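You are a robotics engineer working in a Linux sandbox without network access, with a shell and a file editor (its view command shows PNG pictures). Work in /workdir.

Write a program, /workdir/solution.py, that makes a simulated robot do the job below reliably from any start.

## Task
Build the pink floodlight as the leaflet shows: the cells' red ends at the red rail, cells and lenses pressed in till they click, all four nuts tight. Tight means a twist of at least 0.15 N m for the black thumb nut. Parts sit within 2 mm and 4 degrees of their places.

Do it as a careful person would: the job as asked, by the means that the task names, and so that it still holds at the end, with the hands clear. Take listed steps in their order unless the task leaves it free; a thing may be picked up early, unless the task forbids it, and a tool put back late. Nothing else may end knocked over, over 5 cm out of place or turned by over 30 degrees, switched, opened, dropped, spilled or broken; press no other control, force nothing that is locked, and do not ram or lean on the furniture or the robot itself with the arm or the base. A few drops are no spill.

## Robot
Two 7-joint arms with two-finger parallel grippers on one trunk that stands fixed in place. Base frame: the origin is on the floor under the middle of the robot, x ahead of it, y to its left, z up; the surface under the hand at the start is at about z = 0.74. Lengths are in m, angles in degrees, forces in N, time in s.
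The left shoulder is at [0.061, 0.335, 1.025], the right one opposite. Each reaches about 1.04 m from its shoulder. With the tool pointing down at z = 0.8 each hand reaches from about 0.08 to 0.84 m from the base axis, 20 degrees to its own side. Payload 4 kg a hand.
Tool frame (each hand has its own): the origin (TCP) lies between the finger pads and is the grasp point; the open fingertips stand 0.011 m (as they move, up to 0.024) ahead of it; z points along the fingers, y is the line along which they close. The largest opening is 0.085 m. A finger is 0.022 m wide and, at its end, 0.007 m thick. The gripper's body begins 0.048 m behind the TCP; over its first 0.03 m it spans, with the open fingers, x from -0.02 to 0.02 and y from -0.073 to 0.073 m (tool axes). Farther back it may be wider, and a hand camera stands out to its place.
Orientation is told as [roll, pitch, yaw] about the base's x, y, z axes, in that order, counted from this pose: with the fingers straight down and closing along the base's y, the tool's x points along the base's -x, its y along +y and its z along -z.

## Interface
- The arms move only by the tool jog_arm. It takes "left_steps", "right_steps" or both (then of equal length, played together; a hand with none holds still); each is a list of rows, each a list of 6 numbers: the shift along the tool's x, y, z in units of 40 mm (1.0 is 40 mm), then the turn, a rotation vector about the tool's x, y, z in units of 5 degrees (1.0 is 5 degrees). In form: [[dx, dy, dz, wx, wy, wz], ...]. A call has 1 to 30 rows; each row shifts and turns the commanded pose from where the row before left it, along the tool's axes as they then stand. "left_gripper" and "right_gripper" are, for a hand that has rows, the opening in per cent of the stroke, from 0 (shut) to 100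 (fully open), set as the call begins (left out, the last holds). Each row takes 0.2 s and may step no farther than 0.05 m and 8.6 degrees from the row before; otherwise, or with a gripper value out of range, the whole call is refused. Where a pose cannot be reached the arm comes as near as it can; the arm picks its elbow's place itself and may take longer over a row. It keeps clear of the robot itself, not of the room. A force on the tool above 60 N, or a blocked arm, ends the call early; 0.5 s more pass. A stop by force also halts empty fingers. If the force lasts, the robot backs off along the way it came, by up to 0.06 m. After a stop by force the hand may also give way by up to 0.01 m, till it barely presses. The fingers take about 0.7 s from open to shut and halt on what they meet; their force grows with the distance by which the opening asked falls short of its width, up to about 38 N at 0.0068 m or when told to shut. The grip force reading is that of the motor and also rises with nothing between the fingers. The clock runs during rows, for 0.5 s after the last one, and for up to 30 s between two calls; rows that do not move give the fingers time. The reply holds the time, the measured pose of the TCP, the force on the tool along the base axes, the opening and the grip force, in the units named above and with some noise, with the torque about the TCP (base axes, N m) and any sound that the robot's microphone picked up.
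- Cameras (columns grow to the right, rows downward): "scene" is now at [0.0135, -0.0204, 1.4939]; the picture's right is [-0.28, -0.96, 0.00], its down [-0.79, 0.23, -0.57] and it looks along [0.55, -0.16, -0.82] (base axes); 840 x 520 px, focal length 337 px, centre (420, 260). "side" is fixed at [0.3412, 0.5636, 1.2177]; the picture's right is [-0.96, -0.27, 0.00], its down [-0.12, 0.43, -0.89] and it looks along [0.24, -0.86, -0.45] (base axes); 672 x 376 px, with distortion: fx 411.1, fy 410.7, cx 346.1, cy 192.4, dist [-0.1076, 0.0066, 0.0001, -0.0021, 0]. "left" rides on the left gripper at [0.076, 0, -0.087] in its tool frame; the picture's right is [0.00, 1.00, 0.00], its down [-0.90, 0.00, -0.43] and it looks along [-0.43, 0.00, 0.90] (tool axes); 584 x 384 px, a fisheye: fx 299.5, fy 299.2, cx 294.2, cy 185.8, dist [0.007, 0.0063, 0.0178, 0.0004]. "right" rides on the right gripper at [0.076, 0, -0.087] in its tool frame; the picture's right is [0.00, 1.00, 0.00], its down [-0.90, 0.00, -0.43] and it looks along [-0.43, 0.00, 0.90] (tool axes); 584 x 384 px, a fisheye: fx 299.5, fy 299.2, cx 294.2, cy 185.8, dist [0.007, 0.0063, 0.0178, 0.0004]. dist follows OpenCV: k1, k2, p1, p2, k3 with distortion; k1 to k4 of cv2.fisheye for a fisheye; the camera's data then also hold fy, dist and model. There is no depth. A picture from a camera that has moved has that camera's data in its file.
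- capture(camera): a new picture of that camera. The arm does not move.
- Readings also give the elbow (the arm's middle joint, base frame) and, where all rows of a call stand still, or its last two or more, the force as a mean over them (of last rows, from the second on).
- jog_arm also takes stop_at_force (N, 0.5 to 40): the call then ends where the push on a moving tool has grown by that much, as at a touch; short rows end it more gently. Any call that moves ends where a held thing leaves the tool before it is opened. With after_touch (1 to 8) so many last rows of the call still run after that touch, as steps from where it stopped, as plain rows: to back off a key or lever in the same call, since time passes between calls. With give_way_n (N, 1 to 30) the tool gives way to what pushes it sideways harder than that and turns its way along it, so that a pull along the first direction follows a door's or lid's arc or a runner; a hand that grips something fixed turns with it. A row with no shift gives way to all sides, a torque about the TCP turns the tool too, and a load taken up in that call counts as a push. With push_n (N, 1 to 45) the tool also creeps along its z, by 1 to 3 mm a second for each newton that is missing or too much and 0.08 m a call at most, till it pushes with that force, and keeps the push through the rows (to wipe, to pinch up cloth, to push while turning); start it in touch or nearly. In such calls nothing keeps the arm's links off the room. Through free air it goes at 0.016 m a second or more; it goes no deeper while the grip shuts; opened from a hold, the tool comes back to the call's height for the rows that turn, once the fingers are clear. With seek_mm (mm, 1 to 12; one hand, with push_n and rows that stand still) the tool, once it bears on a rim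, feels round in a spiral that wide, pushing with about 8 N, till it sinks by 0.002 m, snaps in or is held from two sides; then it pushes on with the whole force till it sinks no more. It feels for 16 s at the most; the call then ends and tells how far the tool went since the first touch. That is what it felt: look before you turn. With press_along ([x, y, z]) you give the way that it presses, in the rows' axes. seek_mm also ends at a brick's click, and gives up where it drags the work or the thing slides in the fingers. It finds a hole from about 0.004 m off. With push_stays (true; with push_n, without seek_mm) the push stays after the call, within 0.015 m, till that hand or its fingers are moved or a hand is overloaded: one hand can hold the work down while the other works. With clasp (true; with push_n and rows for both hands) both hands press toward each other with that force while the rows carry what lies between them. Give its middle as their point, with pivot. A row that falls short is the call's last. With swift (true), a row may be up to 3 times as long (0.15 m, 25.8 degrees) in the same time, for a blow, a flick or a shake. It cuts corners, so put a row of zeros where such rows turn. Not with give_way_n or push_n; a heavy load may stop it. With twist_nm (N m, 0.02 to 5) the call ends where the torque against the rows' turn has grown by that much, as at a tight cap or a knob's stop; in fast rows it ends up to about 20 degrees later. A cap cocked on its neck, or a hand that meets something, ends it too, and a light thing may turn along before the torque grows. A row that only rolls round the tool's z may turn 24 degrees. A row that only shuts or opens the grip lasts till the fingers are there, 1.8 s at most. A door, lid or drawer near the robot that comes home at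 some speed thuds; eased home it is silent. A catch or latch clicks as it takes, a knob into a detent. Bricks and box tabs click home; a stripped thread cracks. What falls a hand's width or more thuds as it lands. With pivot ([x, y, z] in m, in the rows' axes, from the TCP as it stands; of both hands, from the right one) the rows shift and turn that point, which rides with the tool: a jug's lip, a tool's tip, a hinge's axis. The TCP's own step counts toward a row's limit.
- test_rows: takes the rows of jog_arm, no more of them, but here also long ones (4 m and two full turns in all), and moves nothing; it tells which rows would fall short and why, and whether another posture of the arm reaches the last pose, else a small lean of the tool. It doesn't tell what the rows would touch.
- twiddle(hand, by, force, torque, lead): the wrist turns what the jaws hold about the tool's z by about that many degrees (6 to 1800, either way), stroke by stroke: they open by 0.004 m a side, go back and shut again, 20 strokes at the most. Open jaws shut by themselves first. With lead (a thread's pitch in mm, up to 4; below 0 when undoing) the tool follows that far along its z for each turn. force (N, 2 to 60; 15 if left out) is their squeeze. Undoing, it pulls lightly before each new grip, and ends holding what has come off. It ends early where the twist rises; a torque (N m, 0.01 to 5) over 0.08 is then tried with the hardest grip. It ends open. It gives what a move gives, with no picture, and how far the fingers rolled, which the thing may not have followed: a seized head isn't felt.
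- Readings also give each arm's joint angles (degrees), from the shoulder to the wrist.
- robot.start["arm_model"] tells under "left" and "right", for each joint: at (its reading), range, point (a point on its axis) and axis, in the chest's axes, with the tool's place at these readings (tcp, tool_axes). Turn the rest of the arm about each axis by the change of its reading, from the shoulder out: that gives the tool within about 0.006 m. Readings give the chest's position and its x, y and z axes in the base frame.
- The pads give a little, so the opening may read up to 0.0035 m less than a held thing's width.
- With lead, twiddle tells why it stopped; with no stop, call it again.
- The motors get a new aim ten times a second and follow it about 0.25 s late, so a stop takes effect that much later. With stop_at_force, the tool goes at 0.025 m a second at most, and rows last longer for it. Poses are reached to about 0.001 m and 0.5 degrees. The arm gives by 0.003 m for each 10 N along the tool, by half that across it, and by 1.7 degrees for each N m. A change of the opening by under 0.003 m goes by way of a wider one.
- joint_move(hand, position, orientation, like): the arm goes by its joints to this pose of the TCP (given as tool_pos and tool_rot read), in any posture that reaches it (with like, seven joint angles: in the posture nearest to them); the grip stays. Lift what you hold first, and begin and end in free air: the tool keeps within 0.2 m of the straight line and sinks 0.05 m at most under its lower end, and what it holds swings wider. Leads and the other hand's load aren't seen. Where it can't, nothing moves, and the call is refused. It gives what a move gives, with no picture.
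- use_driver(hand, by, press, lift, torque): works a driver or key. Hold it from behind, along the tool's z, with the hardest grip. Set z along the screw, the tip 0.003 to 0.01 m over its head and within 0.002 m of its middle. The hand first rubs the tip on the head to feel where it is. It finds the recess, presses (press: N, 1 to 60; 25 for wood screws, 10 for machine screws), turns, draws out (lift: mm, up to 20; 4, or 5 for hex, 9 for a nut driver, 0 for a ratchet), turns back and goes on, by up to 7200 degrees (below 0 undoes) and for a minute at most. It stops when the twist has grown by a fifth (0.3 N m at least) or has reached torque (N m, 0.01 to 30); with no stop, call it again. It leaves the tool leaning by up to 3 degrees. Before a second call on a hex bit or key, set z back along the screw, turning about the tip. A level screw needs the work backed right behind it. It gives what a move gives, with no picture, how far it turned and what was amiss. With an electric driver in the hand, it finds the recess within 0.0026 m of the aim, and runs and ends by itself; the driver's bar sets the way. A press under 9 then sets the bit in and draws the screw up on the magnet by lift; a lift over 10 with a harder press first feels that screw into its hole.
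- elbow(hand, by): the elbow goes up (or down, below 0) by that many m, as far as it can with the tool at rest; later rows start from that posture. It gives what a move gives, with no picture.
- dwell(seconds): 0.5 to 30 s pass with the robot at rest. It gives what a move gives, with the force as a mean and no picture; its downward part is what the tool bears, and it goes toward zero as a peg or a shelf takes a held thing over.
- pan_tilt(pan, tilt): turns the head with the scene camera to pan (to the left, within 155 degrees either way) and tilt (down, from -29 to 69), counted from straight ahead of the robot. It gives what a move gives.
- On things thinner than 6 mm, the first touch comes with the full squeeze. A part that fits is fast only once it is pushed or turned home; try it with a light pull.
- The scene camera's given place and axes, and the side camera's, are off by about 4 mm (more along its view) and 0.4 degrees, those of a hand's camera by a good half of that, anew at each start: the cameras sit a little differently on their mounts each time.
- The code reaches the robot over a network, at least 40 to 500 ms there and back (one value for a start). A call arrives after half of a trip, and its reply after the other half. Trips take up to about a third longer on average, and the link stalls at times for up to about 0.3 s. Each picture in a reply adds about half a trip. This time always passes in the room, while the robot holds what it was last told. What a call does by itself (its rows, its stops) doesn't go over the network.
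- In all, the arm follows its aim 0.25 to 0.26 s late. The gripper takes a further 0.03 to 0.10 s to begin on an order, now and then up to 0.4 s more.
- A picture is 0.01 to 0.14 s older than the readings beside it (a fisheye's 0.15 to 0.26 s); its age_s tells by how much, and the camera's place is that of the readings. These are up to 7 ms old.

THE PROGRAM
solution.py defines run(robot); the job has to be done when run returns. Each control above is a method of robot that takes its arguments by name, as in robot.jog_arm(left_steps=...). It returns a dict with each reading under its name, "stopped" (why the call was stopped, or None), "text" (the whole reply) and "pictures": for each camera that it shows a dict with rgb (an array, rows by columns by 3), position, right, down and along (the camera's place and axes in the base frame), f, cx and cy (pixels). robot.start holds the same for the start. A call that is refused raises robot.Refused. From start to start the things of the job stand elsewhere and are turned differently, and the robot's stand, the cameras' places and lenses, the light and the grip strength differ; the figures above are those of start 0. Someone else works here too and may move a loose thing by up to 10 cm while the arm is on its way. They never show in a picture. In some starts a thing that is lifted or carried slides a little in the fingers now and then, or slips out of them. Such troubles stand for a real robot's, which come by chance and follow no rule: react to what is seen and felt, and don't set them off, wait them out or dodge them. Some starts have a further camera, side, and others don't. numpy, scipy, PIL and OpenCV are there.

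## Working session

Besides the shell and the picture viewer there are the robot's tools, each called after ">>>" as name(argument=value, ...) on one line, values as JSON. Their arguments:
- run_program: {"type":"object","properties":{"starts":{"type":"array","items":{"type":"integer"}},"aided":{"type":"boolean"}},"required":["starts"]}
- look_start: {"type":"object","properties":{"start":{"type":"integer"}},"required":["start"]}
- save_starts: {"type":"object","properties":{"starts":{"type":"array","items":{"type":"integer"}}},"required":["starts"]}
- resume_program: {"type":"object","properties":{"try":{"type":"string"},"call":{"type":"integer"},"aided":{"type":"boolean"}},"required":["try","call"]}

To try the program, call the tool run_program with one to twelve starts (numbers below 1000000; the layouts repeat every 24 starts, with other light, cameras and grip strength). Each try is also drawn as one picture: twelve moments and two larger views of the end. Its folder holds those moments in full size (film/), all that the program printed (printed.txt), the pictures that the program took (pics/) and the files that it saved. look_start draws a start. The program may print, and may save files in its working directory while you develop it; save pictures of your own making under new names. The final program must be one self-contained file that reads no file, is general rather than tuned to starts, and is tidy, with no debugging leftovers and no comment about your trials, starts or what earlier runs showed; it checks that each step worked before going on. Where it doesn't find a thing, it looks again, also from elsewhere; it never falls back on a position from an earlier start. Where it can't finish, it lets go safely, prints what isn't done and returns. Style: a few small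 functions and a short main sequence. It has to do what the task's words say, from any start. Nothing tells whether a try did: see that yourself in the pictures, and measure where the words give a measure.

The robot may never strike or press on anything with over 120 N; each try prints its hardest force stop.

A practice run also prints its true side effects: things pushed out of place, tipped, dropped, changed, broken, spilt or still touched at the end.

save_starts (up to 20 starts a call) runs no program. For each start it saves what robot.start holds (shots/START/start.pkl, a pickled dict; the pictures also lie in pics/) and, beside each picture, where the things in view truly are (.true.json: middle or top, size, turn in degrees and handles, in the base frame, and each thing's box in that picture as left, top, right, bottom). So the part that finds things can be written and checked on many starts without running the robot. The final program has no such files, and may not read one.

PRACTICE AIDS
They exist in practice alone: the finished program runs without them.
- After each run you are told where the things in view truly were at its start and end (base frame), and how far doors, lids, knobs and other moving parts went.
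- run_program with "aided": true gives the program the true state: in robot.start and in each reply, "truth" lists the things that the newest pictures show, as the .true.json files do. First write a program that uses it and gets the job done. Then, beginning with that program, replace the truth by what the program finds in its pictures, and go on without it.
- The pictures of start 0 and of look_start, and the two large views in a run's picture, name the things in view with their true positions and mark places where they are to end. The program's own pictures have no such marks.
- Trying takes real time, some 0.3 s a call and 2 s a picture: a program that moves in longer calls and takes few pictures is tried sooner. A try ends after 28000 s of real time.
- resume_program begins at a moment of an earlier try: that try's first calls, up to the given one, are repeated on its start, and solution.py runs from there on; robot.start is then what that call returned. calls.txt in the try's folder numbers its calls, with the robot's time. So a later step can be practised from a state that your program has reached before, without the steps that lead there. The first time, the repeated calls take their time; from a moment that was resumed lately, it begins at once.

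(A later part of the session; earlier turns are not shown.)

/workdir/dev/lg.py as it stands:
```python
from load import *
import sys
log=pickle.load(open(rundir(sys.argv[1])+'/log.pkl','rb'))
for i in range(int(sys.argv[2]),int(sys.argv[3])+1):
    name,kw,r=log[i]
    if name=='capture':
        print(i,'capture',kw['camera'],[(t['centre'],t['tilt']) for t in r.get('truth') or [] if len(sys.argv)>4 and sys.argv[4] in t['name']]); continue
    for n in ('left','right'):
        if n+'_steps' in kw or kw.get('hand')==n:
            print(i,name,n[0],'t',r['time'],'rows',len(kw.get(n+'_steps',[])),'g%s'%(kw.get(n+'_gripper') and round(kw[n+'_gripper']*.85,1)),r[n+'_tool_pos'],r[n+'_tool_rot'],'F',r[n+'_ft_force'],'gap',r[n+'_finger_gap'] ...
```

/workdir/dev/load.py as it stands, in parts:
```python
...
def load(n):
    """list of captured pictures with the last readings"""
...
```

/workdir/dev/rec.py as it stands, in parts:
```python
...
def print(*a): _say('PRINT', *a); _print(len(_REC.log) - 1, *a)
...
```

```bash
cd /workdir && cat src/3_arm.py && cat src/1_parts.py
```

```text
# ---------------------------------------------------------------- the arms

FINGERS_DOWN = np.diag([-1.0, 1, -1, 1])
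MOUNT = np.array([[0, -0.9026, -0.4305, 0.076], [1, 0, 0, 0],
                  [0, -0.4305, 0.9026, -0.087], [0, 0, 0, 1]])
HAND_LENGTH, ARM_LENGTH = 0.3095, 0.726     # TCP to wrist; wrist to shoulder at the most
WRIST_RANGE = 158                           # roll either way from its middle
WIDE = 0.085
ROW_UNITS = np.array([40, 40, 40, 5, 5, 5])     # mm and degrees
STILL = [[0.0] * 6]


def decompose(T):
    """A tool pose as its tilt from upright (a rotation vector) and its yaw."""
    tilt = unit(np.cross(-UP, T[:3, 2])) * np.radians(angle_between(-UP, T[:3, 2]))
    return tilt, heading(-turned(T, -tilt)[:3, 0])


def variances(mm, degrees):
    return np.diag(np.repeat([mm * MM, np.radians(degrees)], 3) ** 2)


def jog(rows, gap=None, **options):
    """Plays rows ({arm: rows}) together, with the fingers set to gap; tells if it was stopped."""
    count = max(map(len, rows.values()))
    for first in range(0, count, 30):
        for arm, own in rows.items():
            options[arm.name + '_steps'] = (own + STILL * (count - len(own)))[first:first + 30]
            if gap is not None:
                options[arm.name + '_gripper'] = float(min(100, 100 * gap / WIDE))
        reply = arm.robot.jog_arm(**options)
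        for arm in rows:
            arm.follow(options, reply)
        if reply['stopped']:
            return True
    return False


class Arm:
    """One arm: tool is the measured pose of its hand, aim the commanded one."""

    def __init__(self, robot, name):
        self.robot, self.name = robot, name
        self.side = 1 if name == 'left' else -1
        self.shoulder = np.array([0.0615, self.side * 0.3352, 1.025])
        self.mount = MOUNT
        self.load = 0.0             # the width of what the fingers hold
        self.spot = None            # the place over which they last held something
        self.clicks = 0             # parts heard to click in, less those heard to pop out
        self.read(robot.start)
        self.aim_anew(self.tool)

    def aim_anew(self, T):
        self.aim, self.doubt = T, variances(0.35, 0.09)

    def read(self, reply):
        roll, pitch, yaw = reply[self.name + '_tool_rot']
        self.tool = pose(reply[self.name + '_tool_pos'], yaw, pitch, roll) @ FINGERS_DOWN
        self.gap = reply[self.name + '_finger_gap']
        self.force, self.moment = reply[self.name + '_ft_force'], reply[self.name + '_moment']
        heard = str(reply.get('heard'))
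        self.clicks += heard.count('snap') - heard.count('pop')

    def follow(self, call, reply):
        """Takes in the outcome of a jog."""
        self.read(reply)
        start = self.aim
        for row in call[self.name + '_steps']:
            self.aim = self.aim @ nudge(row * ROW_UNITS)
        if reply['stopped']:
            self.aim_anew(self.tool)
        elif 'twist_nm' in call:
            self.aim = above(self.aim, self.tool[2, 3])
        elif not np.allclose(self.aim, start):
            self.correct_aim((self.aim - start)[:3, 3], 0.7 if 'stop_at_force' in call else 1.5)
        if self.load:
            self.spot = foot(self.tool)
            if self.gap < self.load - 4 * MM or 'left the tool' in str(reply['stopped']):
                self.load = 0.0
                raise Failed(f'a part slipped out of the {self.name} hand')

    def correct_aim(self, travel, scatter):
        """Rows are relative, so errors in the aim add up; a Kalman filter weighs in the readings."""
        lever = np.eye(6)
        lever[:3, 3:] = np.cross(travel, np.eye(3))
        self.doubt = lever @ self.doubt @ lever.T
        turn = Rotation.from_matrix((self.tool @ inv(self.aim))[:3, :3]).as_rotvec()
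        miss = np.r_[(self.tool - self.aim)[:3, 3], turn]
        if norm(miss[:3]) < 5 * MM:
            gain = self.doubt @ inv(self.doubt + variances(scatter, 0.18))
            self.aim = pose(gain[:3] @ miss) @ turned(self.aim, gain[3:] @ miss)
            self.doubt = self.doubt - gain @ self.doubt

    def span(self, T):
        """From the shoulder to the wrist, with the tool at T."""
        return T[:3, 3] - HAND_LENGTH * T[:3, 2] - self.shoulder

    def roll(self, T):
        """The wrist's turn from the middle of its range, with the tool at T."""
        return wrap(decompose(T)[1] - heading(self.span(T)) - 180)

    def strain(self, T):
        """How awkward the pose is for this arm; infinite where it cannot get there."""
        length, roll = norm(self.span(T)), abs(self.roll(T))
        if length > ARM_LENGTH or roll > WRIST_RANGE:
            return np.inf
        return max(0, (length - 0.70) / 0.02) ** 2 + (roll / 140) ** 4 + roll / 900

    def facing(self, place, shift, roll=0.0, lean=0.0):
        """The tool pointed at a place and then shifted, leaning back as far as the reach asks."""
        bearing = heading(place - self.shoulder)
        hand = pose(yaw=180 + roll) @ FINGERS_DOWN @ pose(pitch=lean) @ pose(shift)
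        for back in range(0, 50, 5):
            T = pose(place, bearing, -back) @ hand
            if norm(self.span(T)) < ARM_LENGTH:
                return T
        raise Failed(f'the {self.name} hand cannot reach there')

    def path(self, T, goal, step):
        """Poses from T to the goal that turn the wrist the way round that it can go."""
        first, last = [np.r_[P[:3, 3], decompose(P)[0], heading(self.span(P)) + 180 + self.roll(P)]
                       for P in (T, goal)]
        way = last - first
        count = int(max(norm(way[:3]) / step, (np.degrees(norm(way[3:6])) + abs(way[6])) / 8.4)) + 1
        return [turned(pose(at[:3], at[6]) @ FINGERS_DOWN, at[3:6])
                for at in np.linspace(first, last, count + 1)[1:]]

    def rows(self, *goals, step=0.045):
        """Rows through the goals, rounded as the robot rounds them."""
        T, rows = self.aim, []
        for goal in goals:
            for ahead in self.path(T, goal, step):
                change = inv(T) @ ahead
                turn = Rotation.from_matrix(change[:3, :3]).as_rotvec(degrees=True)
                row = np.r_[(change[:3, 3] / MM).round(1), turn.round(2)]
                rows.append((row / ROW_UNITS).tolist())
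                T = T @ nudge(row)
        return rows

    def move(self, *goals, step=0.045, gap=None, **options):
        return jog({self: self.rows(*goals, step=step) + STILL * 2}, gap, **options)

    def feel(self, goal, force, step=2.5 * MM):
        """Goes slowly, which also makes the arm exact, till it meets this force; tells if it did."""
        return self.move(goal, step=step, stop_at_force=force)

    def grip(self, gap):
        jog({self: STILL}, gap)

    def holds_fast(self):
        """Pulls lightly at the held part; tells whether it resists."""
        rest = above(self.aim, self.tool[2, 3])
        jog({self: self.rows(raised(rest, 3 * MM), step=MM) + STILL * 5})
        pull = -self.force[2]
        self.move(rest, step=MM)
        return pull > 2

    def let_go(self, slack=8 * MM):
        self.load = 0.0
        self.grip(self.gap + slack)
        self.move(raised(self.aim, 0.015), step=6 * MM)
        self.rise()

    def rise(self):
        if self.aim[2, 3] < TRAVEL - 3 * MM:
            self.move(above(self.aim), step=0.025)

    def park(self):
        """Takes the hand out of the head camera's view and out of the other hand's way."""
        place = [0.40, self.side * 0.47, 1.0]
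        rest = pose(place, 180) @ FINGERS_DOWN
        if norm(self.tool[:3, 3] - place) > 0.01:
            self.move(rest)
            with suppress(self.robot.Refused):      # this only sets the elbow right
                self.read(self.robot.joint_move(hand=self.name, position=place, orientation=[0, 0, 180],
                                                like=[0, 20, 0, 90, 0, 70, 0]))
                self.aim_anew(rest)

    def look(self):
        picture = self.robot.capture(camera=self.name)['pictures'][self.name]
        view = View(picture, self.tool @ self.mount, self.tool)
        view.hide([apply(self.tool, body) for body in gripper_bodies(self.gap)])
        return view

    def calibrate(self, place):
        """Finds how the camera sits on the hand, from several views of the lenses round a place."""
        lenses, sights = [], []
        for roll, lean, aside in ((-120, 0, 0.07), (-70, 22, -0.06), (-20, 0, 0.08),
                                  (20, 25, -0.08), (70, 22, 0.06), (120, 0, -0.07)):
            jog({self: self.rows(self.facing(place, (0, aside, -0.125), roll, lean)) + STILL * 5}, WIDE)
            view = self.look()
            for T in recognise(view, LENS, place, 0.11):
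                top = apply(T, (0, 0, 17 * MM))
                if all(norm(top - lens) > 0.018 for lens in lenses):
                    lenses.append(top)
                sights.append((view, norm(top - lenses, axis=1).argmin(), view.pixels(top)))
        if len(sights) < len(lenses) + 4:
            raise Failed(f'the {self.name} camera sees too few lenses to be calibrated')

        def errors(x):
            tops = lenses + np.pad(x[6:].reshape(-1, 2), ((0, 0), (0, 1))) * MM
            for view, _, _ in sights:
                view.camera = view.tool @ MOUNT @ nudge(x)
            misses = [(view.pixels(tops[i]) - pixel) / 0.4 for view, i, pixel in sights]
            return np.concatenate(misses + [x[:6] / (3, 3, 3, 0.3, 0.3, 0.3)])

        x = least_squares(errors, np.zeros(6 + 2 * len(lenses)), loss='soft_l1').x
        self.mount = MOUNT @ nudge(least_squares(errors, x, loss='cauchy', f_scale=2).x)


# ---------------------------------------------------------------- choosing a grip

SLACK = 12 * MM                 # how much wider than a part the fingers open to take it

# hold is the tool's pose in the part's frame; source and goal are poses of the part.
Plan = namedtuple('Plan', 'cost arm width hold source goal')


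def alike(T, period):
    """The poses in which a part looks as it does at T."""
    return [T @ pose(yaw=yaw) for yaw in range(0, 360, period or 15)]


def grasps(part):
    """All ways to hold the part: (cost, width, tool pose in the part's frame)."""
    for (turn, width, cost), flip, lean in product(part.grips, (0, 180), range(-24, 31, 3)):
        sine, cosine = np.sin(np.radians(lean)), np.cos(np.radians(lean))
        back = tip_length(width) + (11 * abs(sine) - 5) * MM / cosine
        upright = pose((part.floor + 5 * MM) * UP, turn + flip) @ FINGERS_DOWN
        yield cost + (lean / 10) ** 2, width, upright @ pose(pitch=lean) @ pose((0, 0, -back))


@lru_cache
def hand_points(gap):
    """Points spread over the gripper and its camera, in the tool frame."""
    bodies = gripper_bodies(gap) + [slab(24, 24, -115, -78, at=(80, 0))]
    mixes = [(body[:, None] * share + body * (1 - share)).reshape(-1, 3)
             for body, share in product(bodies, (0.25, 0.5))]
    return np.unique(np.vstack(mixes).round(3), axis=0)


def clearance(points, case):
    """How near the points come to the case's walls and studs."""
    local = abs(apply(inv(case), points)) / MM
    boxes = (((53, 0, 0), (5, 76, 56)), ((0, 72, 0), (56, 4, 56)), ((42, 86, 0), (9, 9, 70)))
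    return min(norm(np.maximum(abs(local - middle) - half, 0), axis=-1).min() for middle, half in boxes) * MM


def choose_grip(arms, part, sources, goals, hindrance=lambda tool, width: 0):
    """The easiest way to bring the part from one of the sources to one of the goals, or None."""
    def easiest(poses, extra=lambda tool, width: 0):
        tools = [T @ hold for T in poses]
        costs = [arm.strain(above(tool)) for tool in tools]
        costs = [c + extra(tool, width) if c < least else c for c, tool in zip(costs, tools)]
        return min(costs), poses[np.argmin(costs)]

    best, least = None, np.inf
    for (cost, width, hold), arm in product(sorted(grasps(part), key=lambda way: way[0]), arms):
        leaving, goal = easiest(goals)
        if cost + leaving < least:
            taking, start = easiest(sources, hindrance)
            if cost + leaving + taking < least:
                least = cost + leaving + taking
                best = Plan(least, arm, width, hold, start, goal)
    return best


"""Builds the pink floodlight: cells, lamp board, lenses, filter, frame, thumb nuts.

The head camera finds the parts roughly. The hand cameras, calibrated on the
lenses, measure them by fitting their outlines: on the bench, in the fingers
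and in the case. Poses are 4x4 matrices in the base frame, in metres.
"""
from collections import namedtuple
from contextlib import contextmanager, suppress
from functools import lru_cache
from itertools import chain, islice, product, takewhile

import cv2
import numpy as np
from numpy.linalg import inv, norm
from scipy import ndimage
from scipy.optimize import least_squares
from scipy.spatial.transform import Rotation

MM = 0.001
UP = np.array([0.0, 0.0, 1.0])
BENCH = 0.74                    # the height of the bench
TRAVEL = BENCH + 0.122          # the TCP's height on its way between places


class Failed(Exception):
    """A step did not work."""


@contextmanager
def attempt():
    """Surrounds a step that is tried again if it fails."""
    try:
        yield
    except Failed as trouble:
        print(f'{trouble}; trying again')


# ---------------------------------------------------------------- geometry

def pose(place=(0, 0, 0), yaw=0.0, pitch=0.0, roll=0.0):
    T = np.eye(4)
    T[:3, :3] = Rotation.from_euler('xyz', [roll, pitch, yaw], degrees=True).as_matrix()
    T[:3, 3] = place
    return T


def nudge(x):
    """The small motion of x[:3] millimetres and the rotation vector x[3:6] in degrees."""
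    T = np.eye(4)
    T[:3, :3] = cv2.Rodrigues(np.radians(np.array(x[3:6], float)))[0]
    T[:3, 3] = np.multiply(x[:3], MM)
    return T


def apply(T, points):
    return np.asarray(points) @ T[:3, :3].T + T[:3, 3]


def raised(T, height):
    return pose(height * UP) @ T


def above(T, height=TRAVEL):
    return raised(T, height - T[2, 3])


def foot(T):
    return above(T, BENCH)[:3, 3]


def turned(T, rotvec):
    """T turned about its own origin by a rotation vector in base axes (radians)."""
    T = T.copy()
    T[:3, :3] = cv2.Rodrigues(np.array(rotvec, float))[0] @ T[:3, :3]
    return T


def wrap(angle, period=360):
    return (angle + period / 2) % period - period / 2


def heading(vector):
    return np.degrees(np.arctan2(vector[1], vector[0]))


def laid_flat(T):
    return pose(foot(T), heading(T[:3, 0]))


def unit(vector):
    return vector / (norm(vector) + 1e-12)


def angle_between(a, b):
    return np.degrees(np.arccos(np.clip(unit(a) @ unit(b), -1, 1)))


def apart(A, B):
    """The level distance between two poses."""
    return norm(A[:2, 3] - B[:2, 3])


# ---------------------------------------------------------------- the parts

# A tone is a typical colour and the mix of r, g, b that drops at its outline.
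GREY = np.array([1, 1, 1]) / 3
TONES = {'dark': ((50, 50, 54), -GREY), 'black': ((12, 12, 12), -1.5 * GREY),
         'dot': ((110, 130, 145), -GREY), 'glass': ((180, 198, 215), GREY),
         'white': ((205, 205, 200), GREY), 'steel': ((150, 150, 155), GREY),
         'mat': ((105, 120, 116), GREY), 'red': ((175, 40, 40), (1, -0.7, -0.1)),
         'pink': ((175, 55, 130), (0.7, -0.55, 0.1)), 'blue': ((45, 120, 185), (-0.7, 0, 0.7)),
         'green': ((45, 115, 65), (-1, 1, 0)), 'yellow': ((210, 180, 50), (0.3, 0.3, -0.8))}

# A shape is a convex body. It hides the outlines of shapes in its own and in lower layers.
# The two mouths of a hole show only where they overlap.
Shape = namedtuple('Shape', 'points tone layer traced mouth', defaults=(0, True, False))

# top: the height of the face seen from above. period: the turn after which it looks the same.
# grips: (turn of the fingers' closing line from the part's y, width there, reluctance).
# floor: how low the fingertips may reach. entry: the height over its seat at which it
# first can touch. press: the force that clicks it in. twist: the turn that starts its thread.
Part = namedtuple('Part', 'name shapes top period grips floor entry press twist',
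                  defaults=((), 0, 0, 0, 0))


def slab(a, b, low, high, r=0.0, at=(0, 0)):
    """The corners of a box with half sides a and b and corner radius r, given in mm."""
    t = np.radians(np.arange(0, 91, 15))
    arc = np.c_[a - r + r * np.cos(t), b - r + r * np.sin(t)]
    rim = np.vstack([arc * sign for sign in product((1, -1), (1, -1))]) + at
    return np.unique([(x, y, z) for x, y in rim for z in (low, high)], axis=0) * MM


def drum(r, low, high, at=(0, 0)):
    return slab(r, r, low, high, r, at)


def roller(r, start, end):
    """A cylinder that lies along x."""
    return apply(pose((0, 0, r * MM), pitch=90), drum(r, start, end))


BAYS = [(0, -38), (0, 38), (0, 0)]
SOCKETS = list(product((24, -24), (0, 40, -40)))
STUDS = list(product((42, -42), (-86, 86)))
MIDDLE = [(0, 0)]
SEAT = {'cell': 8, 'board': 28, 'lens': 30, 'filter': 49, 'frame': 56, 'nut': 67}
THREAD_PITCH, THREAD_LENGTH = 1 * MM, 6 * MM


def lamp(at):
    return [Shape(drum(14, 2, 2, at), 'dark', 1, False), Shape(drum(7, 2.3, 2.3, at), 'white', 2),
            Shape(drum(2.8, 2.3, 2.3, at), 'yellow', 3)]


RIB = Shape(slab(6, 28, 2, 17), 'steel', 4, False)
CELL = Part('cell', [Shape(roller(8.8, -32.3, 17), 'blue'), Shape(roller(8.9, 18, 31), 'red')],
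            12 * MM, 360, [(0, 18 * MM, 0)], 3 * MM, 18 * MM, 13)
BOARD = Part('board', [Shape(slab(47, 67, 0, 2, 3), 'green'), RIB, *sum(map(lamp, SOCKETS), [])],
             2 * MM, 180, [(90, 12 * MM, 0), (0, 56 * MM, 2)], 8.3 * MM, 29 * MM)
LENS = Part('lens', [Shape(drum(10.9, 16.8, 16.8), 'glass'), Shape(drum(3.4, 18.4, 18.4), 'dot', 1)],
            18.4 * MM, 0, [(0, 21.6 * MM, 0)], 8.7 * MM, 7 * MM, 10)
FILTER = Part('filter', [Shape(slab(51, 71, 0, 2.7, 3), 'pink')],
              3 * MM, 180, [(90, 6 * MM, 0), (0, 48 * MM, 2)], 4.3 * MM, 8 * MM)
FRAME = Part('frame', [Shape(slab(56, 97.8, 0, 5, 9), 'dark'),
                       *[Shape(slab(42, 62, z, z), 'mat', 1, mouth=True) for z in (2, 5)],
                       Shape(slab(55, 6, 5, 22), 'dark', 2, False)],
             5 * MM, 180, [(0, 12 * MM, 0)], 7.5 * MM, 15 * MM)
NUT = Part('nut', [Shape(drum(12.6, 6.5, 16.5), 'dark'), Shape(drum(3.6, 16.6, 16.6), 'black', 1)],
           16.6 * MM, 0, [(0, 24 * MM, 0)], 4 * MM, 4 * MM, twist=30)


def extent(part):
    return max(norm(shape.points[:, :2], axis=1).max() for shape in part.shapes)


def is_plate(part):
    """Whether the part is large enough to hide the case."""
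    return extent(part) > 0.05


def rolled(T, angle):
    """The pose of a cell at T after a turn about its own axis."""
    return T @ pose(9 * MM * UP, roll=angle) @ pose(-9 * MM * UP)


def outgrown(part, margin=8):
    """A convex body that holds the whole part, with a margin in mm."""
    a, b, top = abs(np.vstack([shape.points for shape in part.shapes])).max(axis=0) / MM
    return slab(a + margin, b + margin, 0, top, margin if part.period else a + margin)


def seat_of(part, at=(0, 0)):
    """The pose of a part at its place, in the case's frame."""
    return pose(np.multiply((*at, SEAT[part.name]), MM))


def seated(part, at, layer, shapes=None, **changes):
    """The shapes of a part at its place in the case, raised by so many layers."""
    return [shape._replace(points=apply(seat_of(part, at), shape.points),
                           layer=shape.layer + layer, **changes) for shape in shapes or part.shapes]


def assembly(fitted):
    """The case as it looks with the parts in it; fitted tells the filled places by part name."""
    body = [slab(56, 76, 0, 55.6, 5.6)] + [drum(7.9, 0, 56, at) for at in STUDS]
    walls = [Shape(points, 'dark') for points in body]
    backdrop = [Shape(points, 'dark', 0, False) for points in body]
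    if fitted['frame']:
        shapes = backdrop + [shape._replace(tone='pink') if shape.mouth else shape
                             for shape in seated(FRAME, (0, 0), 0)]
        shapes += sum((seated(NUT, at, 4, traced=False) for at in fitted['nut']), [])
    elif fitted['filter']:
        shapes = walls + seated(FILTER, (0, 0), 1, traced=False)
    elif fitted['board']:
        lamps = sum((lamp(at) for at in SOCKETS if at not in fitted['lens']), [])
        shapes = (backdrop if lamps else walls) + [Shape(slab(42, 62, 30, 30), 'green', 1, False)]
        shapes += seated(BOARD, (0, 0), 1, [RIB] + lamps)
        shapes += sum((seated(LENS, at, 6, traced=bool(lamps)) for at in fitted['lens']), [])
    else:
        shapes = walls + [Shape(slab(4.6, 56.1, 3.6, 23.7, at=(39.5, 0)), 'red', 1),
                          Shape(slab(2, 70, 27, 49, at=(50, 0)), 'dark', 2, False)]
        shapes += sum((seated(CELL, at, 1, traced=False) for at in fitted['cell']), [])
    fins = Shape(slab(58, 66, 5, 44), 'dark', 0, False)
    return Part('case', shapes + [fins], 56 * MM, 360)


def tip_length(gap):
    """How far the fingertips stand ahead of the TCP at this opening."""
    return np.interp(gap, [0.02, 0.04, 0.06, 0.085], [0.0242, 0.0225, 0.0186, 0.011])


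def gripper_bodies(gap):
    """The fingers, their links and the palm as convex bodies in the tool frame."""
    g, tip = gap / 2 / MM, tip_length(gap) / MM
    pad = slab(11, 3.5, tip - 38, tip - 1, at=(0, g + 4))
    back = np.vstack([slab(7, 2, tip - 8, tip - 8, at=(0, g + 8)),
                      slab(7, 5, tip - 40, tip - 20, at=(0, g + 11))])
    links = np.vstack([slab(17, 12, tip - 52, tip - 43, at=(0, g + 21)),
                       slab(19, 26, -70, -70, at=(0, 40))])
    side = [pad, back, links]
    return side + [body * (1, -1, 1) for body in side] + [slab(36, 45, -80, -68)]
```

```bash
cd /workdir && cat src/2_vision.py; cat dev/x5.py; cat dev/tr.sh
```

```text
# ---------------------------------------------------------------- seeing

def camera_pose(picture):
    T = np.eye(4)
    T[:3] = np.column_stack([picture[key] for key in ('right', 'down', 'along', 'position')])
    return T


class View:
    """A picture, the pose of its camera and a mask of what is hidden in it."""

    def __init__(self, picture, camera, tool=None):
        self.rgb = np.asarray(picture['rgb'], np.float32)
        self.camera, self.tool = camera, tool
        self.focal = np.array([picture['f'], picture.get('fy', picture['f'])])
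        self.centre = np.array([picture['cx'], picture['cy']])
        self.fisheye = picture.get('model') == 'fisheye'
        self.dist = picture.get('dist', np.zeros(5))
        self.hidden = np.zeros(self.rgb.shape[:2], np.uint8)

    def pixels(self, points):
        local = (np.asarray(points) - self.camera[:3, 3]) @ self.camera[:3, :3]
        side, depth = norm(local[..., :2], axis=-1) + 1e-12, np.maximum(local[..., 2], 1e-3)
        if self.fisheye:
            r, terms = np.arctan2(side, depth), self.dist
        else:
            r, terms = side / depth, self.dist[:2]
        r = r * (1 + sum(k * r ** (2 * i + 2) for i, k in enumerate(terms)))
        return self.centre + self.focal * local[..., :2] * (r / side)[..., None]

    def flat(self, points):
        """Where a pinhole camera would show the points: straight edges stay straight."""
        local = (points - self.camera[:3, 3]) @ self.camera[:3, :3]
        return self.focal * local[:, :2] / np.maximum(local[:, 2:], 2e-3)

    def outline(self, body):
        """The corners on the outline of a convex body, points along it, and their tangents."""
        order = cv2.convexHull(self.flat(body).astype(np.float32), returnPoints=False)[:, 0]
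        corners = body[np.append(order, order[0])]
        run = np.r_[0, np.cumsum(norm(np.diff(self.pixels(corners), axis=0), axis=1) + 1e-6)]
        count = int(np.clip(run[-1] / 4, 20, 300))
        at = np.interp((np.arange(count) + 0.5) / count * run[-1], run, np.arange(len(run)))
        tangents = np.diff(corners, axis=0)[at.astype(int)]
        return corners, corners[at.astype(int)] + tangents * (at % 1)[:, None], tangents

    def hide(self, bodies):
        for body in bodies:
            polygon = self.pixels(self.outline(body)[1]).round().astype(np.int32)
            cv2.fillPoly(self.hidden, [polygon], 1)
            cv2.polylines(self.hidden, [polygon], True, 1, 5)

    def shows(self, pixels):
        pixels = np.float32(pixels).reshape(-1, pixels.shape[-2], 2)
        clear = np.pad(1 - self.hidden[3:-3, 3:-3], 3)
        return cv2.remap(clear, pixels, None, cv2.INTER_NEAREST).squeeze() > 0

    def from_above(self, middle, span, step):
        """The picture laid onto a level plane: its colours, places and what is in view."""
        x, y = [np.arange(-half, half, step) for half in np.broadcast_to(span, 2)]
        places = np.stack(np.meshgrid(x, y, [0.0], indexing='ij'), -1)[:, :, 0] + middle
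        pixels = np.float32(self.pixels(places))
        blur = max(0.3, 0.4 * step * self.focal[0] / norm(middle - self.camera[:3, 3]))
        rgb = cv2.remap(cv2.GaussianBlur(self.rgb, (0, 0), blur), pixels, None, cv2.INTER_LINEAR)
        return rgb, places, self.shows(pixels)


def contrasts(rgb):
    """Brightness and two colour differences, on a scale that the light's strength only shifts."""
    mix = [[0.33, 1.0, -0.6], [0.34, -1.0, -0.6], [0.33, 0.0, 1.2]]
    return np.float32(np.log(np.float32(rgb) + 20) @ mix)


def sketch(part, yaw, slant, step):
    """The part on the mat, as View.from_above shows it to a camera that looks along slant."""
    half = int((extent(part) + 7 * MM) / step)
    image = np.full((6 * half + 3, 6 * half + 3, 3), TONES['mat'][0], np.uint8)
    for shape in sorted(part.shapes, key=lambda shape: shape.layer):
        points = apply(pose(yaw=yaw), shape.points)
        level = points[:, :2] - (points[:, 2:] - part.top) * slant[:2] / slant[2]
        corners = np.int32((level[:, ::-1] / step * 3 + 3 * half + 1).round())
        cv2.fillConvexPoly(image, cv2.convexHull(corners), TONES[shape.tone][0])
    return cv2.resize(image, (2 * half + 1,) * 2, interpolation=cv2.INTER_AREA)


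def likeness(image, model, mask):
    """How well the masked model correlates with the image at each place; faint matches count less."""
    def sweep(image, kernel=np.float32(mask)):
        return cv2.matchTemplate(image, kernel, cv2.TM_CCORR)

    model = (model - model[mask].mean(axis=0)) * mask[..., None]
    match, power = sweep(image, model), (model ** 2).sum()
    spread = sweep((image ** 2).sum(axis=-1)) - sum(sweep(one) ** 2 for one in cv2.split(image)) / mask.sum()
    return match / np.sqrt(power * np.maximum(spread, power / 4))


def detect(view, part, place, span, least=0.45):
    """Rough poses of all that looks like the part within span of a place: [(score, pose)], best first."""
    size = extent(part)
    step = np.clip(size / 20, 1.2 * MM, 3 * MM)
    slant = place + part.top * UP - view.camera[:3, 3]
    rgb, places, seen = view.from_above(place + part.top * UP, np.add(span, size + 0.01), step)
    if not seen.any():
        return []
    rgb[~seen] = np.median(rgb[seen], axis=0)
    image, blur = contrasts(rgb), max(0.5, 0.8 * norm(slant) / view.focal[0] / step)
    yaws, scores = np.arange(0, max(part.period, 1), 6), []
    for yaw in yaws:
        drawing = sketch(part, yaw, slant, step)
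        near = ndimage.distance_transform_edt((drawing == drawing[0, 0]).all(axis=-1)) < 9 * MM / step
        model = contrasts(cv2.GaussianBlur(drawing, (0, 0), blur))
        scores.append(np.pad(likeness(image, model, near), len(model) // 2))
    best, turn, found = np.max(scores, axis=0), np.argmax(scores, axis=0), []
    best[(abs(places - place)[..., :2] > span).any(axis=-1)] = 0
    while best.max() > least and len(found) < 12:
        at = np.unravel_index(best.argmax(), best.shape)
        found.append((best[at], pose(places[at] - part.top * UP, yaws[turn[at]])))
        best[norm(places - places[at], axis=-1) < max(0.018, 0.6 * size)] = 0
    return found


def inside(polygon, points, margin):
    """Which points lie in a closed convex polygon that is grown by margin."""
    sides = np.diff(polygon, axis=0)
    outward = sides[:, ::-1] * (1, -1) / (norm(sides, axis=1, keepdims=True) + 1e-9)
    return (((points[:, None] - polygon[:-1]) * outward).sum(axis=2) < margin).all(axis=1)


Edges = namedtuple('Edges', 'view tone points normals pixels sought')


def find_edges(view, part, T, reach):
    """Seeks the picture's edges within reach pixels of the outlines of the part at T."""
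    outlines = [view.outline(apply(T, shape.points)) for shape in part.shapes]
    polygons = [view.flat(corners) for corners, _, _ in outlines]
    offsets, found = np.arange(-reach - 1.5, reach + 1.6, 0.2), []
    for shape, (_, points, tangents) in zip(part.shapes, outlines):
        if not shape.traced:
            continue
        pixels = view.pixels(points)
        keep = view.shows(pixels)
        for other, polygon in zip(part.shapes, polygons):
            if other is not shape and other.layer >= shape.layer:
                keep &= inside(polygon, view.flat(points), 1.5) == (shape.mouth and other.mouth)
        if not keep.any():
            continue
        points, pixels = points[keep], pixels[keep]
        normals = (view.pixels(points + 0.01 * tangents[keep]) - pixels)[:, ::-1] * (1, -1)
        normals /= norm(normals, axis=1, keepdims=True) + 1e-12
        across = np.float32(pixels[:, None] + normals[:, None] * offsets[:, None])
        profile = cv2.remap(view.rgb, across, None, cv2.INTER_CUBIC, borderMode=cv2.BORDER_REPLICATE)
        drop = -5 * ndimage.gaussian_filter1d(profile @ TONES[shape.tone][1], 3, order=1, mode='nearest')
        peaks = (drop == ndimage.maximum_filter1d(drop, 5)) & (abs(offsets) <= reach) & (drop > 2.5)
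        merit = drop * peaks * view.shows(across) * np.exp(-0.5 * (offsets / reach) ** 2)
        hit = merit.max(axis=1) > 0
        found.append(Edges(view, shape.tone, apply(inv(T), points[hit]), normals[hit],
                           across[hit, merit.argmax(axis=1)[hit]], len(points)))
    return found


def misfit(edges, T):
    return ((edges.view.pixels(apply(T, edges.points)) - edges.pixels) * edges.normals).sum(axis=1)


def agreement(found, T):
    """The share of the outlines at which the pictures show an edge; each tone counts alike."""
    shares = []
    for tone in {edges.tone for edges in found}:
        alike = [edges for edges in found if edges.tone == tone]
        met = sum((abs(misfit(edges, T)) < 1.0).sum() for edges in alike)
        shares.append(met / max(10, sum(edges.sought for edges in alike)))
    return np.mean(shares) if shares else 0.0


def fit(views, part, guess, doubt, reach=8, axes=None):
    """Fits the part's outlines to the views and returns its pose and their agreement.

    doubt tells how far the guess may be off along and about the given axes (mm, degrees).
    """
    axes = guess if axes is None else axes
    local, scale, x = inv(axes) @ guess, np.append(doubt, 0.3), np.zeros(7)

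    def posed(x):
        return axes @ nudge(x * scale) @ local

    def errors(x):
        return np.concatenate([misfit(edges, posed(x)) for edges in found]) + x[6] * scale[6]

    for radius in (reach, max(2, 0.6 * reach), max(2, 0.3 * reach), 1.5):
        found = [edges for view in views for edges in find_edges(view, part, posed(x), radius)]
        if sum(len(edges.points) for edges in found) < 8:
            return guess, 0.0
        now = errors(x)
        slopes = np.column_stack([(errors(x + 1e-3 * d) - now) / 1e-3 for d in np.eye(7)])
        change = np.zeros(7)
        for width in np.geomspace(radius, radius / 4, 8):
            weights = 1 / (1 + ((now + slopes @ change) / width) ** 2) / (0.1 + 0.003 * len(now))
            change = -np.linalg.solve(slopes.T * weights @ slopes + np.eye(7), slopes.T * weights @ now + x)
        x = x + change
    return posed(x), agreement(found, posed(x))


LYING = (5, 5, 0.1, 0.1, 0.1, 5)       # doubts for a part that lies flat
TRAY = 10 * MM                          # the height at which cells rest on their tray


def measure(views, part, guess):
    """Fits a part that lies on the mat; a cell may also rest on its tray or lean on it."""
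    if part is not CELL:
        return fit(views, part, guess, LYING)
    T, quality = free = fit(views, part, guess, (5, 5, 4, 0, 6, 5))
    slope = T[2, 0] if abs(T[2, 0]) > 0.11 else 0.0
    lift = 32.3 * MM * abs(slope)
    rest = np.clip(round((T[2, 3] - lift - BENCH) / TRAY), 0, 1) * TRAY
    T = pose(foot(T) + (rest + lift) * UP, heading(T[:3, 0]), -np.degrees(np.arcsin(slope)))
    resting = fit(views, part, T, (3, 3, 0.1 + 5 * abs(slope), 0, 10 * abs(slope), 2), 5)
    return free if len(views) > 1 and quality > resting[1] + 0.15 else resting


def distinct(fits, least=0.6):
    """The poses of the good ones among the fits, each thing once, best first."""
    found = []
    for T, quality in sorted(fits, key=lambda result: -result[1]):
        if quality > least and all(apart(T, other) > 0.017 for other in found):
            found.append(T)
    return found


def recognise(view, part, place, span):
    """The fitted poses of all parts of this kind that lie on the mat within span of a place."""
    return distinct(measure([view], part, rough) for _, rough in detect(view, part, place, span, 0.35))


def recognise_fallen(views, part, place, span):
    """As recognise, but from several views, for parts that may lie tilted or on top of things."""
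    fits = []
    for height in (0, 0.02, 0.04, 0.06):
        for _, T in detect(views[0], part, place + height * UP, span, 0.3):
            for reach in (min(24, extent(part) / MM), 12, 6):
                T, quality = fit(views, part, T, (10, 10, 15, 10 * (part is not CELL), 10, 10), reach)
            fits.append((T, quality))
    return distinct(fits, 0.6 if is_plate(part) else 0.82)


def clearance_map(view, middle, span, step, ignore=()):
    """For each place on the bench, the distance to the nearest thing that is not bare mat.

    ignore lists bodies that are taken to be bare mat.
    """
    rgb, places, seen = view.from_above(middle, span, step)
    image = contrasts(cv2.GaussianBlur(rgb, (0, 0), 0.8))
    greyish = seen & (norm(image[..., 1:] - contrasts(TONES['mat'][0])[1:], axis=-1) < 0.2)
    off = image - np.median(image[greyish if greyish.any() else seen], axis=0)
    bare = ~seen | (abs(off[..., 0]) < 0.33) & (norm(off[..., 1:], axis=-1) < 0.12)
    for body in ignore:
        polygon = view.flat(view.outline(body)[0])
        bare |= inside(polygon, view.flat(places.reshape(-1, 3)), 0).reshape(bare.shape)
    return places, ndimage.distance_transform_edt(np.pad(bare, 1))[1:-1, 1:-1] * step




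# dev: pretend that the case was moved
_rng = np.random.default_rng(); _done = set()
def _shift(bench, tag):
    d = _rng.uniform(.015, .07); a = _rng.uniform(0, 6.28); old = bench.case
    bench.case = pose((min(d * np.cos(a), .01), d * np.sin(a), 0)) @ old @ pose(yaw=_rng.uniform(-8, 8))
    _done.add(tag); print('MOVED', tag, ((bench.case - old)[:2, 3] * 1000).round())
    return bench.case @ inv(old)
_bring, _screw, _slide = bring, screw_down, slide_case
def bring(bench, plan, part, held, at):
    if bench.over_case(plan.goal) and part.name not in _done and _rng.random() < (.5 if is_plate(part) else .35):
        plan = plan._replace(goal=_shift(bench, part.name) @ plan.goal)
    return _bring(bench, plan, part, held, at)
def screw_down(bench, studs):
    if 'screw' not in _done and _rng.random() < .5: _shift(bench, 'screw')
    return _screw(bench, studs)
#!/bin/bash
# tr.sh run_start from to [grep]
n=${1%_*}; s=${1#*_}
awk -v a=$2 -v b=$3 '$1>=a && $1<=b' /workdir/runs/$(printf %03d $n)_start$s/trace.txt | grep -E "${4:-.}" | sed -E "s/\{'stop_at_force': ([0-9]+)\}/f\1/; s/ +/ /g; s/, /,/g; s/-0\.0 /0 /g; s/ 0\.0 / 0 /g; s/; the commanded pose is now the measured one//"
```

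```bash
cd /workdir && dev/tr.sh 38_20 160 182 | cut -c1-220
```

```text
160 jog r t 259.0 f4 [0.7065,-0.0573,0.8354] [3.2,-16.4,-91.6] F [-1.0,0.2,1.9] M 0.03 g 0.0127 STOP
160 lower False 36.2
161 jog r t 259.8 {} [0.7066,-0.0576,0.8358] [3.6,-16.8,-92.1] F [-1.3,-1.4,1.3] M 0.04 g 0.0127 right hand out of reach,approached as far as the arm can: row 1 (row 1: joint 4 at its end (1 is at the shoulder); short by
162 fit regard board 707.5 -63.9 804.4 | -3.2 0.8 179.5 q 0.45 d [-0.1 0.1 0.1] TRUE 707 -64 795 y178 t6
162 fit regard board 707.5 -62.9 803.4 | -5.7 0.6 179.4 q 0.63 d [-0. 1.1 -0.9] TRUE 707 -64 795 y178 t6
164 jog r t 262.8 f4 [0.7065,-0.057,0.8354] [3.7,-17.1,-92.0] F [-0.2,0.3,0.4] M 0.06 g 0.0127 STOP
164 lower False 36.3
165 jog r t 264.6 {} [0.7058,-0.0575,0.8485] [4.4,-17.7,-92.1] F [0.0,0.1,-0.3] M 0.01 g 0.0127 right hand out of reach,approached as far as the arm can: row 2 (row 2: joint 4 at its end (1 is at the shoulder); short by 
167 jog r t 267.6 f4 [0.7106,-0.0703,0.8277] [5.3,-16.7,-92.0] F [-1.4,0.0,2.3] M 0 g 0.0127 STOP
170 PRINT the board does not go into its place; trying again
178 fit track case 714.7 -60.3 740.0 | 0 0.0 -0.5 q 0.14 d [2.3 0.9 0. ] TRUE 724 -89 740 y-1 t0
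180 fit find_case case 724.1 -88.7 740.0 | 0 0 -0.9 q 0.86 d [ 1.3 -4.9 0. ] TRUE 724 -89 740 y-1 t0
182 fit track case 724.0 -88.8 740.0 | 0 0 -0.9 q 0.63 d [-0.1 -0.1 0. ] TRUE 724 -89 740 y-1 t0
```

```bash
cd /workdir && python dev/lg.py 38_20 164 182 | cut -c1-260; cat dev/rec.py | head -80
```

```text
164 jog_arm r t 262.8 rows 18 gNone [0.7065, -0.057, 0.8354] [3.7, -17.1, -92.0] F [-0.2, 0.3, 0.4] gap 0.0127 23.0  stopped in row 3 (right hand): the force 
165 jog_arm r t 264.6 rows 26 gNone [0.7058, -0.0575, 0.8485] [4.4, -17.7, -92.1] F [0.0, 0.1, -0.3] gap 0.0127 22.6   
166 jog_arm r t 266.3 rows 5 gNone [0.7092, -0.07, 0.8277] [5.2, -16.9, -92.1] F [-13.1, 5.9, 45.7] gap 0.0127 22.8   
167 jog_arm r t 267.6 rows 14 gNone [0.7106, -0.0703, 0.8277] [5.3, -16.7, -92.0] F [-1.4, 0.0, 2.3] gap 0.0127 23.0  stopped in row 3 (right hand): the force 
168 jog_arm r t 268.6 rows 1 g20.7 [0.7108, -0.0703, 0.8277] [5.3, -16.7, -92.0] F [-0.4, -0.3, 2.3] gap 0.021 0.0   
169 jog_arm r t 270.2 rows 5 gNone [0.7103, -0.0701, 0.8419] [5.2, -16.7, -92.0] F [-0.2, -0.1, 0.2] gap 0.0204 0.0   
170 jog_arm r t 271.4 rows 3 gNone [0.7107, -0.0695, 0.8606] [5.2, -16.7, -92.0] F [-0.6, 0.3, -1.8] gap 0.0204 0.1   
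171 jog_arm r t 275.0 rows 15 g85.0 [0.6482, -0.0708, 0.9337] [0.0, 14.8, 180.0] F [-0.2, -0.2, -1.2] gap 0.0848 0.1   
172 capture right []
173 jog_arm r t 276.4 rows 4 g85.0 [0.6182, -0.0151, 0.9317] [0.0, 14.8, -179.9] F [-0.3, 1.3, -1.0] gap 0.0848 0.1   
174 capture right []
175 jog_arm r t 278.1 rows 5 g85.0 [0.6173, -0.1238, 0.9347] [0.0, 14.8, -180.0] F [0.1, -0.1, -0.1] gap 0.0848 0.1   
176 capture right []
177 jog_arm r t 280.6 rows 5 g85.0 [0.6641, -0.0597, 0.8803] [0.0, 14.8, -179.9] F [-0.6, -0.7, -0.9] gap 0.0848 0.2   
178 capture right []
179 jog_arm r t 282.1 rows 4 g85.0 [0.6506, -0.0606, 0.9303] [0.0, 14.8, -180.0] F [-0.7, 0.5, -1.6] gap 0.0848 0.2   
180 capture right []
181 jog_arm r t 284.1 rows 4 g85.0 [0.676, -0.0891, 0.8818] [0.0, 14.8, -180.0] F [0.6, -0.1, -1.2] gap 0.0848 0.0   
182 capture right []


# ---- dev wrapper
import pickle as _pickle, time as _time, sys as _sys, traceback as _tb
_T = []
def _say(*a): _T.append('%3d ' % (len(_REC.log) - 1) + ' '.join(str(x) for x in a))
def _show(T): return '%.1f %.1f %.1f |' % tuple(T[:3, 3] * 1000) + ' %.1f %.1f %.1f' % tuple(Rotation.from_matrix(T[:3, :3]).as_euler('xyz', degrees=True))
_NAMES = {'case': 'floodlight case', 'board': 'lamp board', 'filter': 'pink filter', 'frame': 'front frame', 'cell': 'lithium cell', 'lens': 'lamp lens', 'nut': 'black thumb nut'}
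def _true(part, T):
    l = [t for t in getattr(_REC, 'truth_', []) if t['name'] == _NAMES[part.name]]
    if not l: return ''
    t = min(l, key=lambda t: norm(T[:3, 3] - t['centre']))
    return 'TRUE %d %d %d y%d t%d' % (*np.round(np.array(t['centre'][:2] + t['foot_top_z'][:1]) * 1000), wrap(t['yaw'] + 90), t['tilt'])
class Recorder:
    truth_ = []
    def __init__(s, robot):
        s._r = robot; s.start = robot.start; s.Refused = robot.Refused; s.log = []; s.t0 = _time.time(); s.states = {}; s.bench = None
        s._add('start', {}, robot.start)
    def _add(s, name, kw, r):
        d = dict(r); d['pictures'] = {c: {k: v for k, v in p.items() if k != 'rgb'} for c, p in r.get('pictures', {}).items()}
        d['real'] = _time.time() - s.t0
        s.log.append((name, dict(kw), d))
        if r.get('truth'): s.truth_ = r['truth']
        b = s.bench
        if b: s.states[len(s.log) - 1] = _pickle.dumps(dict(middle=b.middle, case=b.case, fitted=b.fitted, tight=b.tight, depths=b.depths, mounts=[a.mount for a in b.arms]))
        if name == 'jog_arm':
            extra = [l[:150] for l in r['text'].split('\n') if not l.startswith(('left_', 'right_', 'time', 'chest', 'head')) and 'joints allow' not in l and 'changed by' not in l and l.strip()]
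            if extra or r['stopped'] or 'twist_nm' in kw or 'stop_at_force' in kw:
                for n in ('left', 'right'):
                    if n + '_steps' in kw: _say('    jog', n[0], 't', r['time'], {k: v for k, v in kw.items() if 'steps' not in k and 'gripper' not in k}, r[n + '_tool_pos'], r[n + '_tool_rot'], 'F', r[n + '_ft_force'], 'M', r[n + '_moment'][2], 'g', r[n + '_finger_gap'], 'STOP' if r['stopped'] else '', *extra)
    def __getattr__(s, name):
        def call(**kw):
            r = getattr(s._r, name)(**kw); s._add(name, kw, r); return r
        return call
def _after(owner, name, note):
    f = owner[name] if isinstance(owner, dict) else getattr(owner, name)
    def g(*a, **k):
        r = f(*a, **k); who = _sys._getframe(1).f_code.co_name
        if who == 'measure': who = _sys._getframe(2).f_code.co_name
        try: note(r, who, *a, **k)
        except Exception as e: _say('HOOK', repr(e))
        return r
    owner.__setitem__(name, g) if isinstance(owner, dict) else setattr(owner, name, g)
_FITS = []
def _fit(r, who, views, part, guess, *a, **k):
    _FITS.append((len(_REC.log) - 1, who, tuple(part._replace(shapes=[tuple(s) for s in part.shapes])), guess, r))
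    if who in ('recognise', '<listcomp>', '<genexpr>'): return
    _say('  fit', who, part.name, _show(r[0]), 'q %.2f' % r[1], 'd', ((r[0] - guess)[:3, 3] * 1000).round(1), _true(part, r[0]))
_after(globals(), 'fit', _fit)
_after(globals(), 'take', lambda r, who, bench, plan, part, *a: _say('TAKE', part.name, plan.arm.name, 'cost %.1f' % plan.cost, 'gap', plan.arm.gap, 'real %d' % (_time.time() - _REC.t0)))
_after(globals(), 'lower', lambda r, who, arm, part, tool, *a: _say('  lower', r, '%.1f' % ((arm.tool - tool)[2, 3] * 1000)))
_after(Arm, 'holds_fast', lambda r, who, arm: _say('  PULL', who, r, _REC.log[-2][2][arm.name + '_ft_force'], _REC.log[-2][2][arm.name + '_tool_pos'], 'rest', arm.force, _show(arm.tool)))
def _tight(r, who, arm):
    n = arm.name; l = list(takewhile(lambda e: n + '_gripper' not in e[1], _REC.log[::-1]))[::-1]
    _say('TIGHTEN', n, r, 'grip', l and l[-1][2][n + '_grip_force'], 'gap', arm.gap, *['%d' % round(100 * e[2][n + '_moment'][2]) for e in l])
_after(globals(), 'tighten', _tight)
_after(Arm, 'calibrate', lambda r, who, arm, *a: _say('CAL', arm.name, _show(inv(MOUNT) @ arm.mount)))
_after(Bench, '__init__', lambda r, who, b, *a: setattr(_REC, 'bench', b))
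_print = print
def print(*a): _say('PRINT', *a); _print(len(_REC.log) - 1, *a)
def _restore(robot, run_dir, call):
    b = Bench(robot); st = _pickle.loads(_pickle.load(open(f'/workdir/{run_dir}/states.pkl', 'rb'))[call])
    for a, m in zip(b.arms, st.pop('mounts')): a.mount = m
    st.pop('origins', 0)
    b.__dict__.update(st); return b
_run = run
def run(robot):
    global _REC
    _REC = Recorder(robot)
    try: _run(_REC)
    except Exception: _say(_tb.format_exc()); print('CRASH', _tb.format_exc().strip().split('\n')[-1][:150])
    finally:
        _pickle.dump(_REC.log, open('log.pkl', 'wb')); _pickle.dump(_REC.states, open('states.pkl', 'wb')); _pickle.dump(_FITS, open('fits.pkl', 'wb')); open('trace.txt', 'w').write('\n'.join(_T) + '\n')
        _print('real', round(_time.time() - _REC.t0), 'cpu', round(_time.process_time()))
```

```bash
cd /workdir && dev/tr.sh 38_20 80 140 'PRINT|TAKE|lower|fallen|seen_in' | cut -c1-200; echo ...; dev/tr.sh 38_20 170 400 'PRINT|TAKE|lower' | cut -c1-200
```

```text
 81 lower True 0.6
 86 fit seen_in_place cell 718.4 -47.9 748.0 | 0 0.0 -0.3 q 1.00 d [0. 0.4 0. ] TRUE 719 -48 747 y0 t7
 98 TAKE cell right cost 0.6 gap 0.018 real 284
105 lower True 0.4
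110 fit seen_in_place cell 719.3 -85.7 748.0 | 0 0 0.1 q 0.97 d [ 0. 0.3 -0. ] TRUE 719 -86 748 y0 t1
122 TAKE board right cost 0.8 gap 0.012 real 364
122 PRINT MOVED board [-7. 25.]
128 lower False 35.5
132 lower False 35.7
136 lower False 35.6
140 lower False 36.2
...
170 PRINT the board does not go into its place; trying again
207 PRINT no board was found within reach; trying again
240 PRINT no board was found within reach; trying again
294 PRINT no board was found within reach; trying again
327 PRINT no board was found within reach; trying again
360 PRINT no board was found within reach; trying again
```

```bash
cd /workdir && python - <<'E'
import pickle,glob
log=pickle.load(open('runs/038_start20/log.pkl','rb'))
for i in (161,165,166):
    print(i,log[i][2]['stopped']); print([l for l in log[i][2]['text'].split('\n') if not l.startswith(('left_','right_','chest','head'))]); print([k for k in log[i][2]])
import collections
c=collections.Counter()
for f in sorted(glob.glob('runs/03[0-8]_start*/trace.txt')):
    for l in open(f):
        if 'out of reach' in l: c[f]+=1; last=l
print(c)
E
```

```text
161 None
['time: 259.8', 'right hand out of reach, approached as far as the arm can: row 1 (row 1: joint 4 at its end (1 is at the shoulder); short by 0.009 m and 3.0 degrees)', "right joints allow a turn about the tool's z of: [230.0, -110.0]"]
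['stopped', 'text', 'time', 'left_tool_pos', 'left_tool_rot', 'left_ft_force', 'left_moment', 'left_finger_gap', 'left_grip_force', 'left_joint angles', 'left_elbow', 'right_tool_pos', 'right_tool_rot', 'right_ft_force', 'right_moment', 'right_finger_gap', 'right_grip_force', 'right_joint angles', 'right_elbow', 'right hand out of reach, approached as far as the arm can', "right joints allow a turn about the tool's z of", 'chest position', 'chest axes', 'head pan, tilt', 'truth', 'pictures', 'real']
165 None
['time: 264.6', 'right hand out of reach, approached as far as the arm can: row 2 (row 2: joint 4 at its end (1 is at the shoulder); short by 0.014 m and 0.0 degrees)', "right joints allow a turn about the tool's z of: [230.0, -110.0]"]
['stopped', 'text', 'time', 'left_tool_pos', 'left_tool_rot', 'left_ft_force', 'left_moment', 'left_finger_gap', 'left_grip_force', 'left_joint angles', 'left_elbow', 'right_tool_pos', 'right_tool_rot', 'right_ft_force', 'right_moment', 'right_finger_gap', 'right_grip_force', 'right_joint angles', 'right_elbow', 'right hand out of reach, approached as far as the arm can', "right joints allow a turn about the tool's z of", 'chest position', 'chest axes', 'head pan, tilt', 'truth', 'pictures', 'real']
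166 None
['time: 266.3', "right joints allow a turn about the tool's z of: [240.0, -120.0]"]
['stopped', 'text', 'time', 'left_tool_pos', 'left_tool_rot', 'left_ft_force', 'left_mean force', 'left_moment', 'left_finger_gap', 'left_grip_force', 'left_joint angles', 'left_elbow', 'right_tool_pos', 'right_tool_rot', 'right_ft_force', 'right_mean force', 'right_moment', 'right_finger_gap', 'right_grip_force', 'right_joint angles', 'right_elbow', "right joints allow a turn about the tool's z of", 'chest position', 'chest axes', 'head pan, tilt', 'truth', 'pictures', 'real']
Counter({'runs/038_start20/trace.txt': 8, 'runs/038_start0/trace.txt': 6, 'runs/030_start48/trace.txt': 5, 'runs/030_start46/trace.txt': 4, 'runs/034_start60/trace.txt': 4, 'runs/037_start72/trace.txt': 4, 'runs/038_start7/trace.txt': 1})
```

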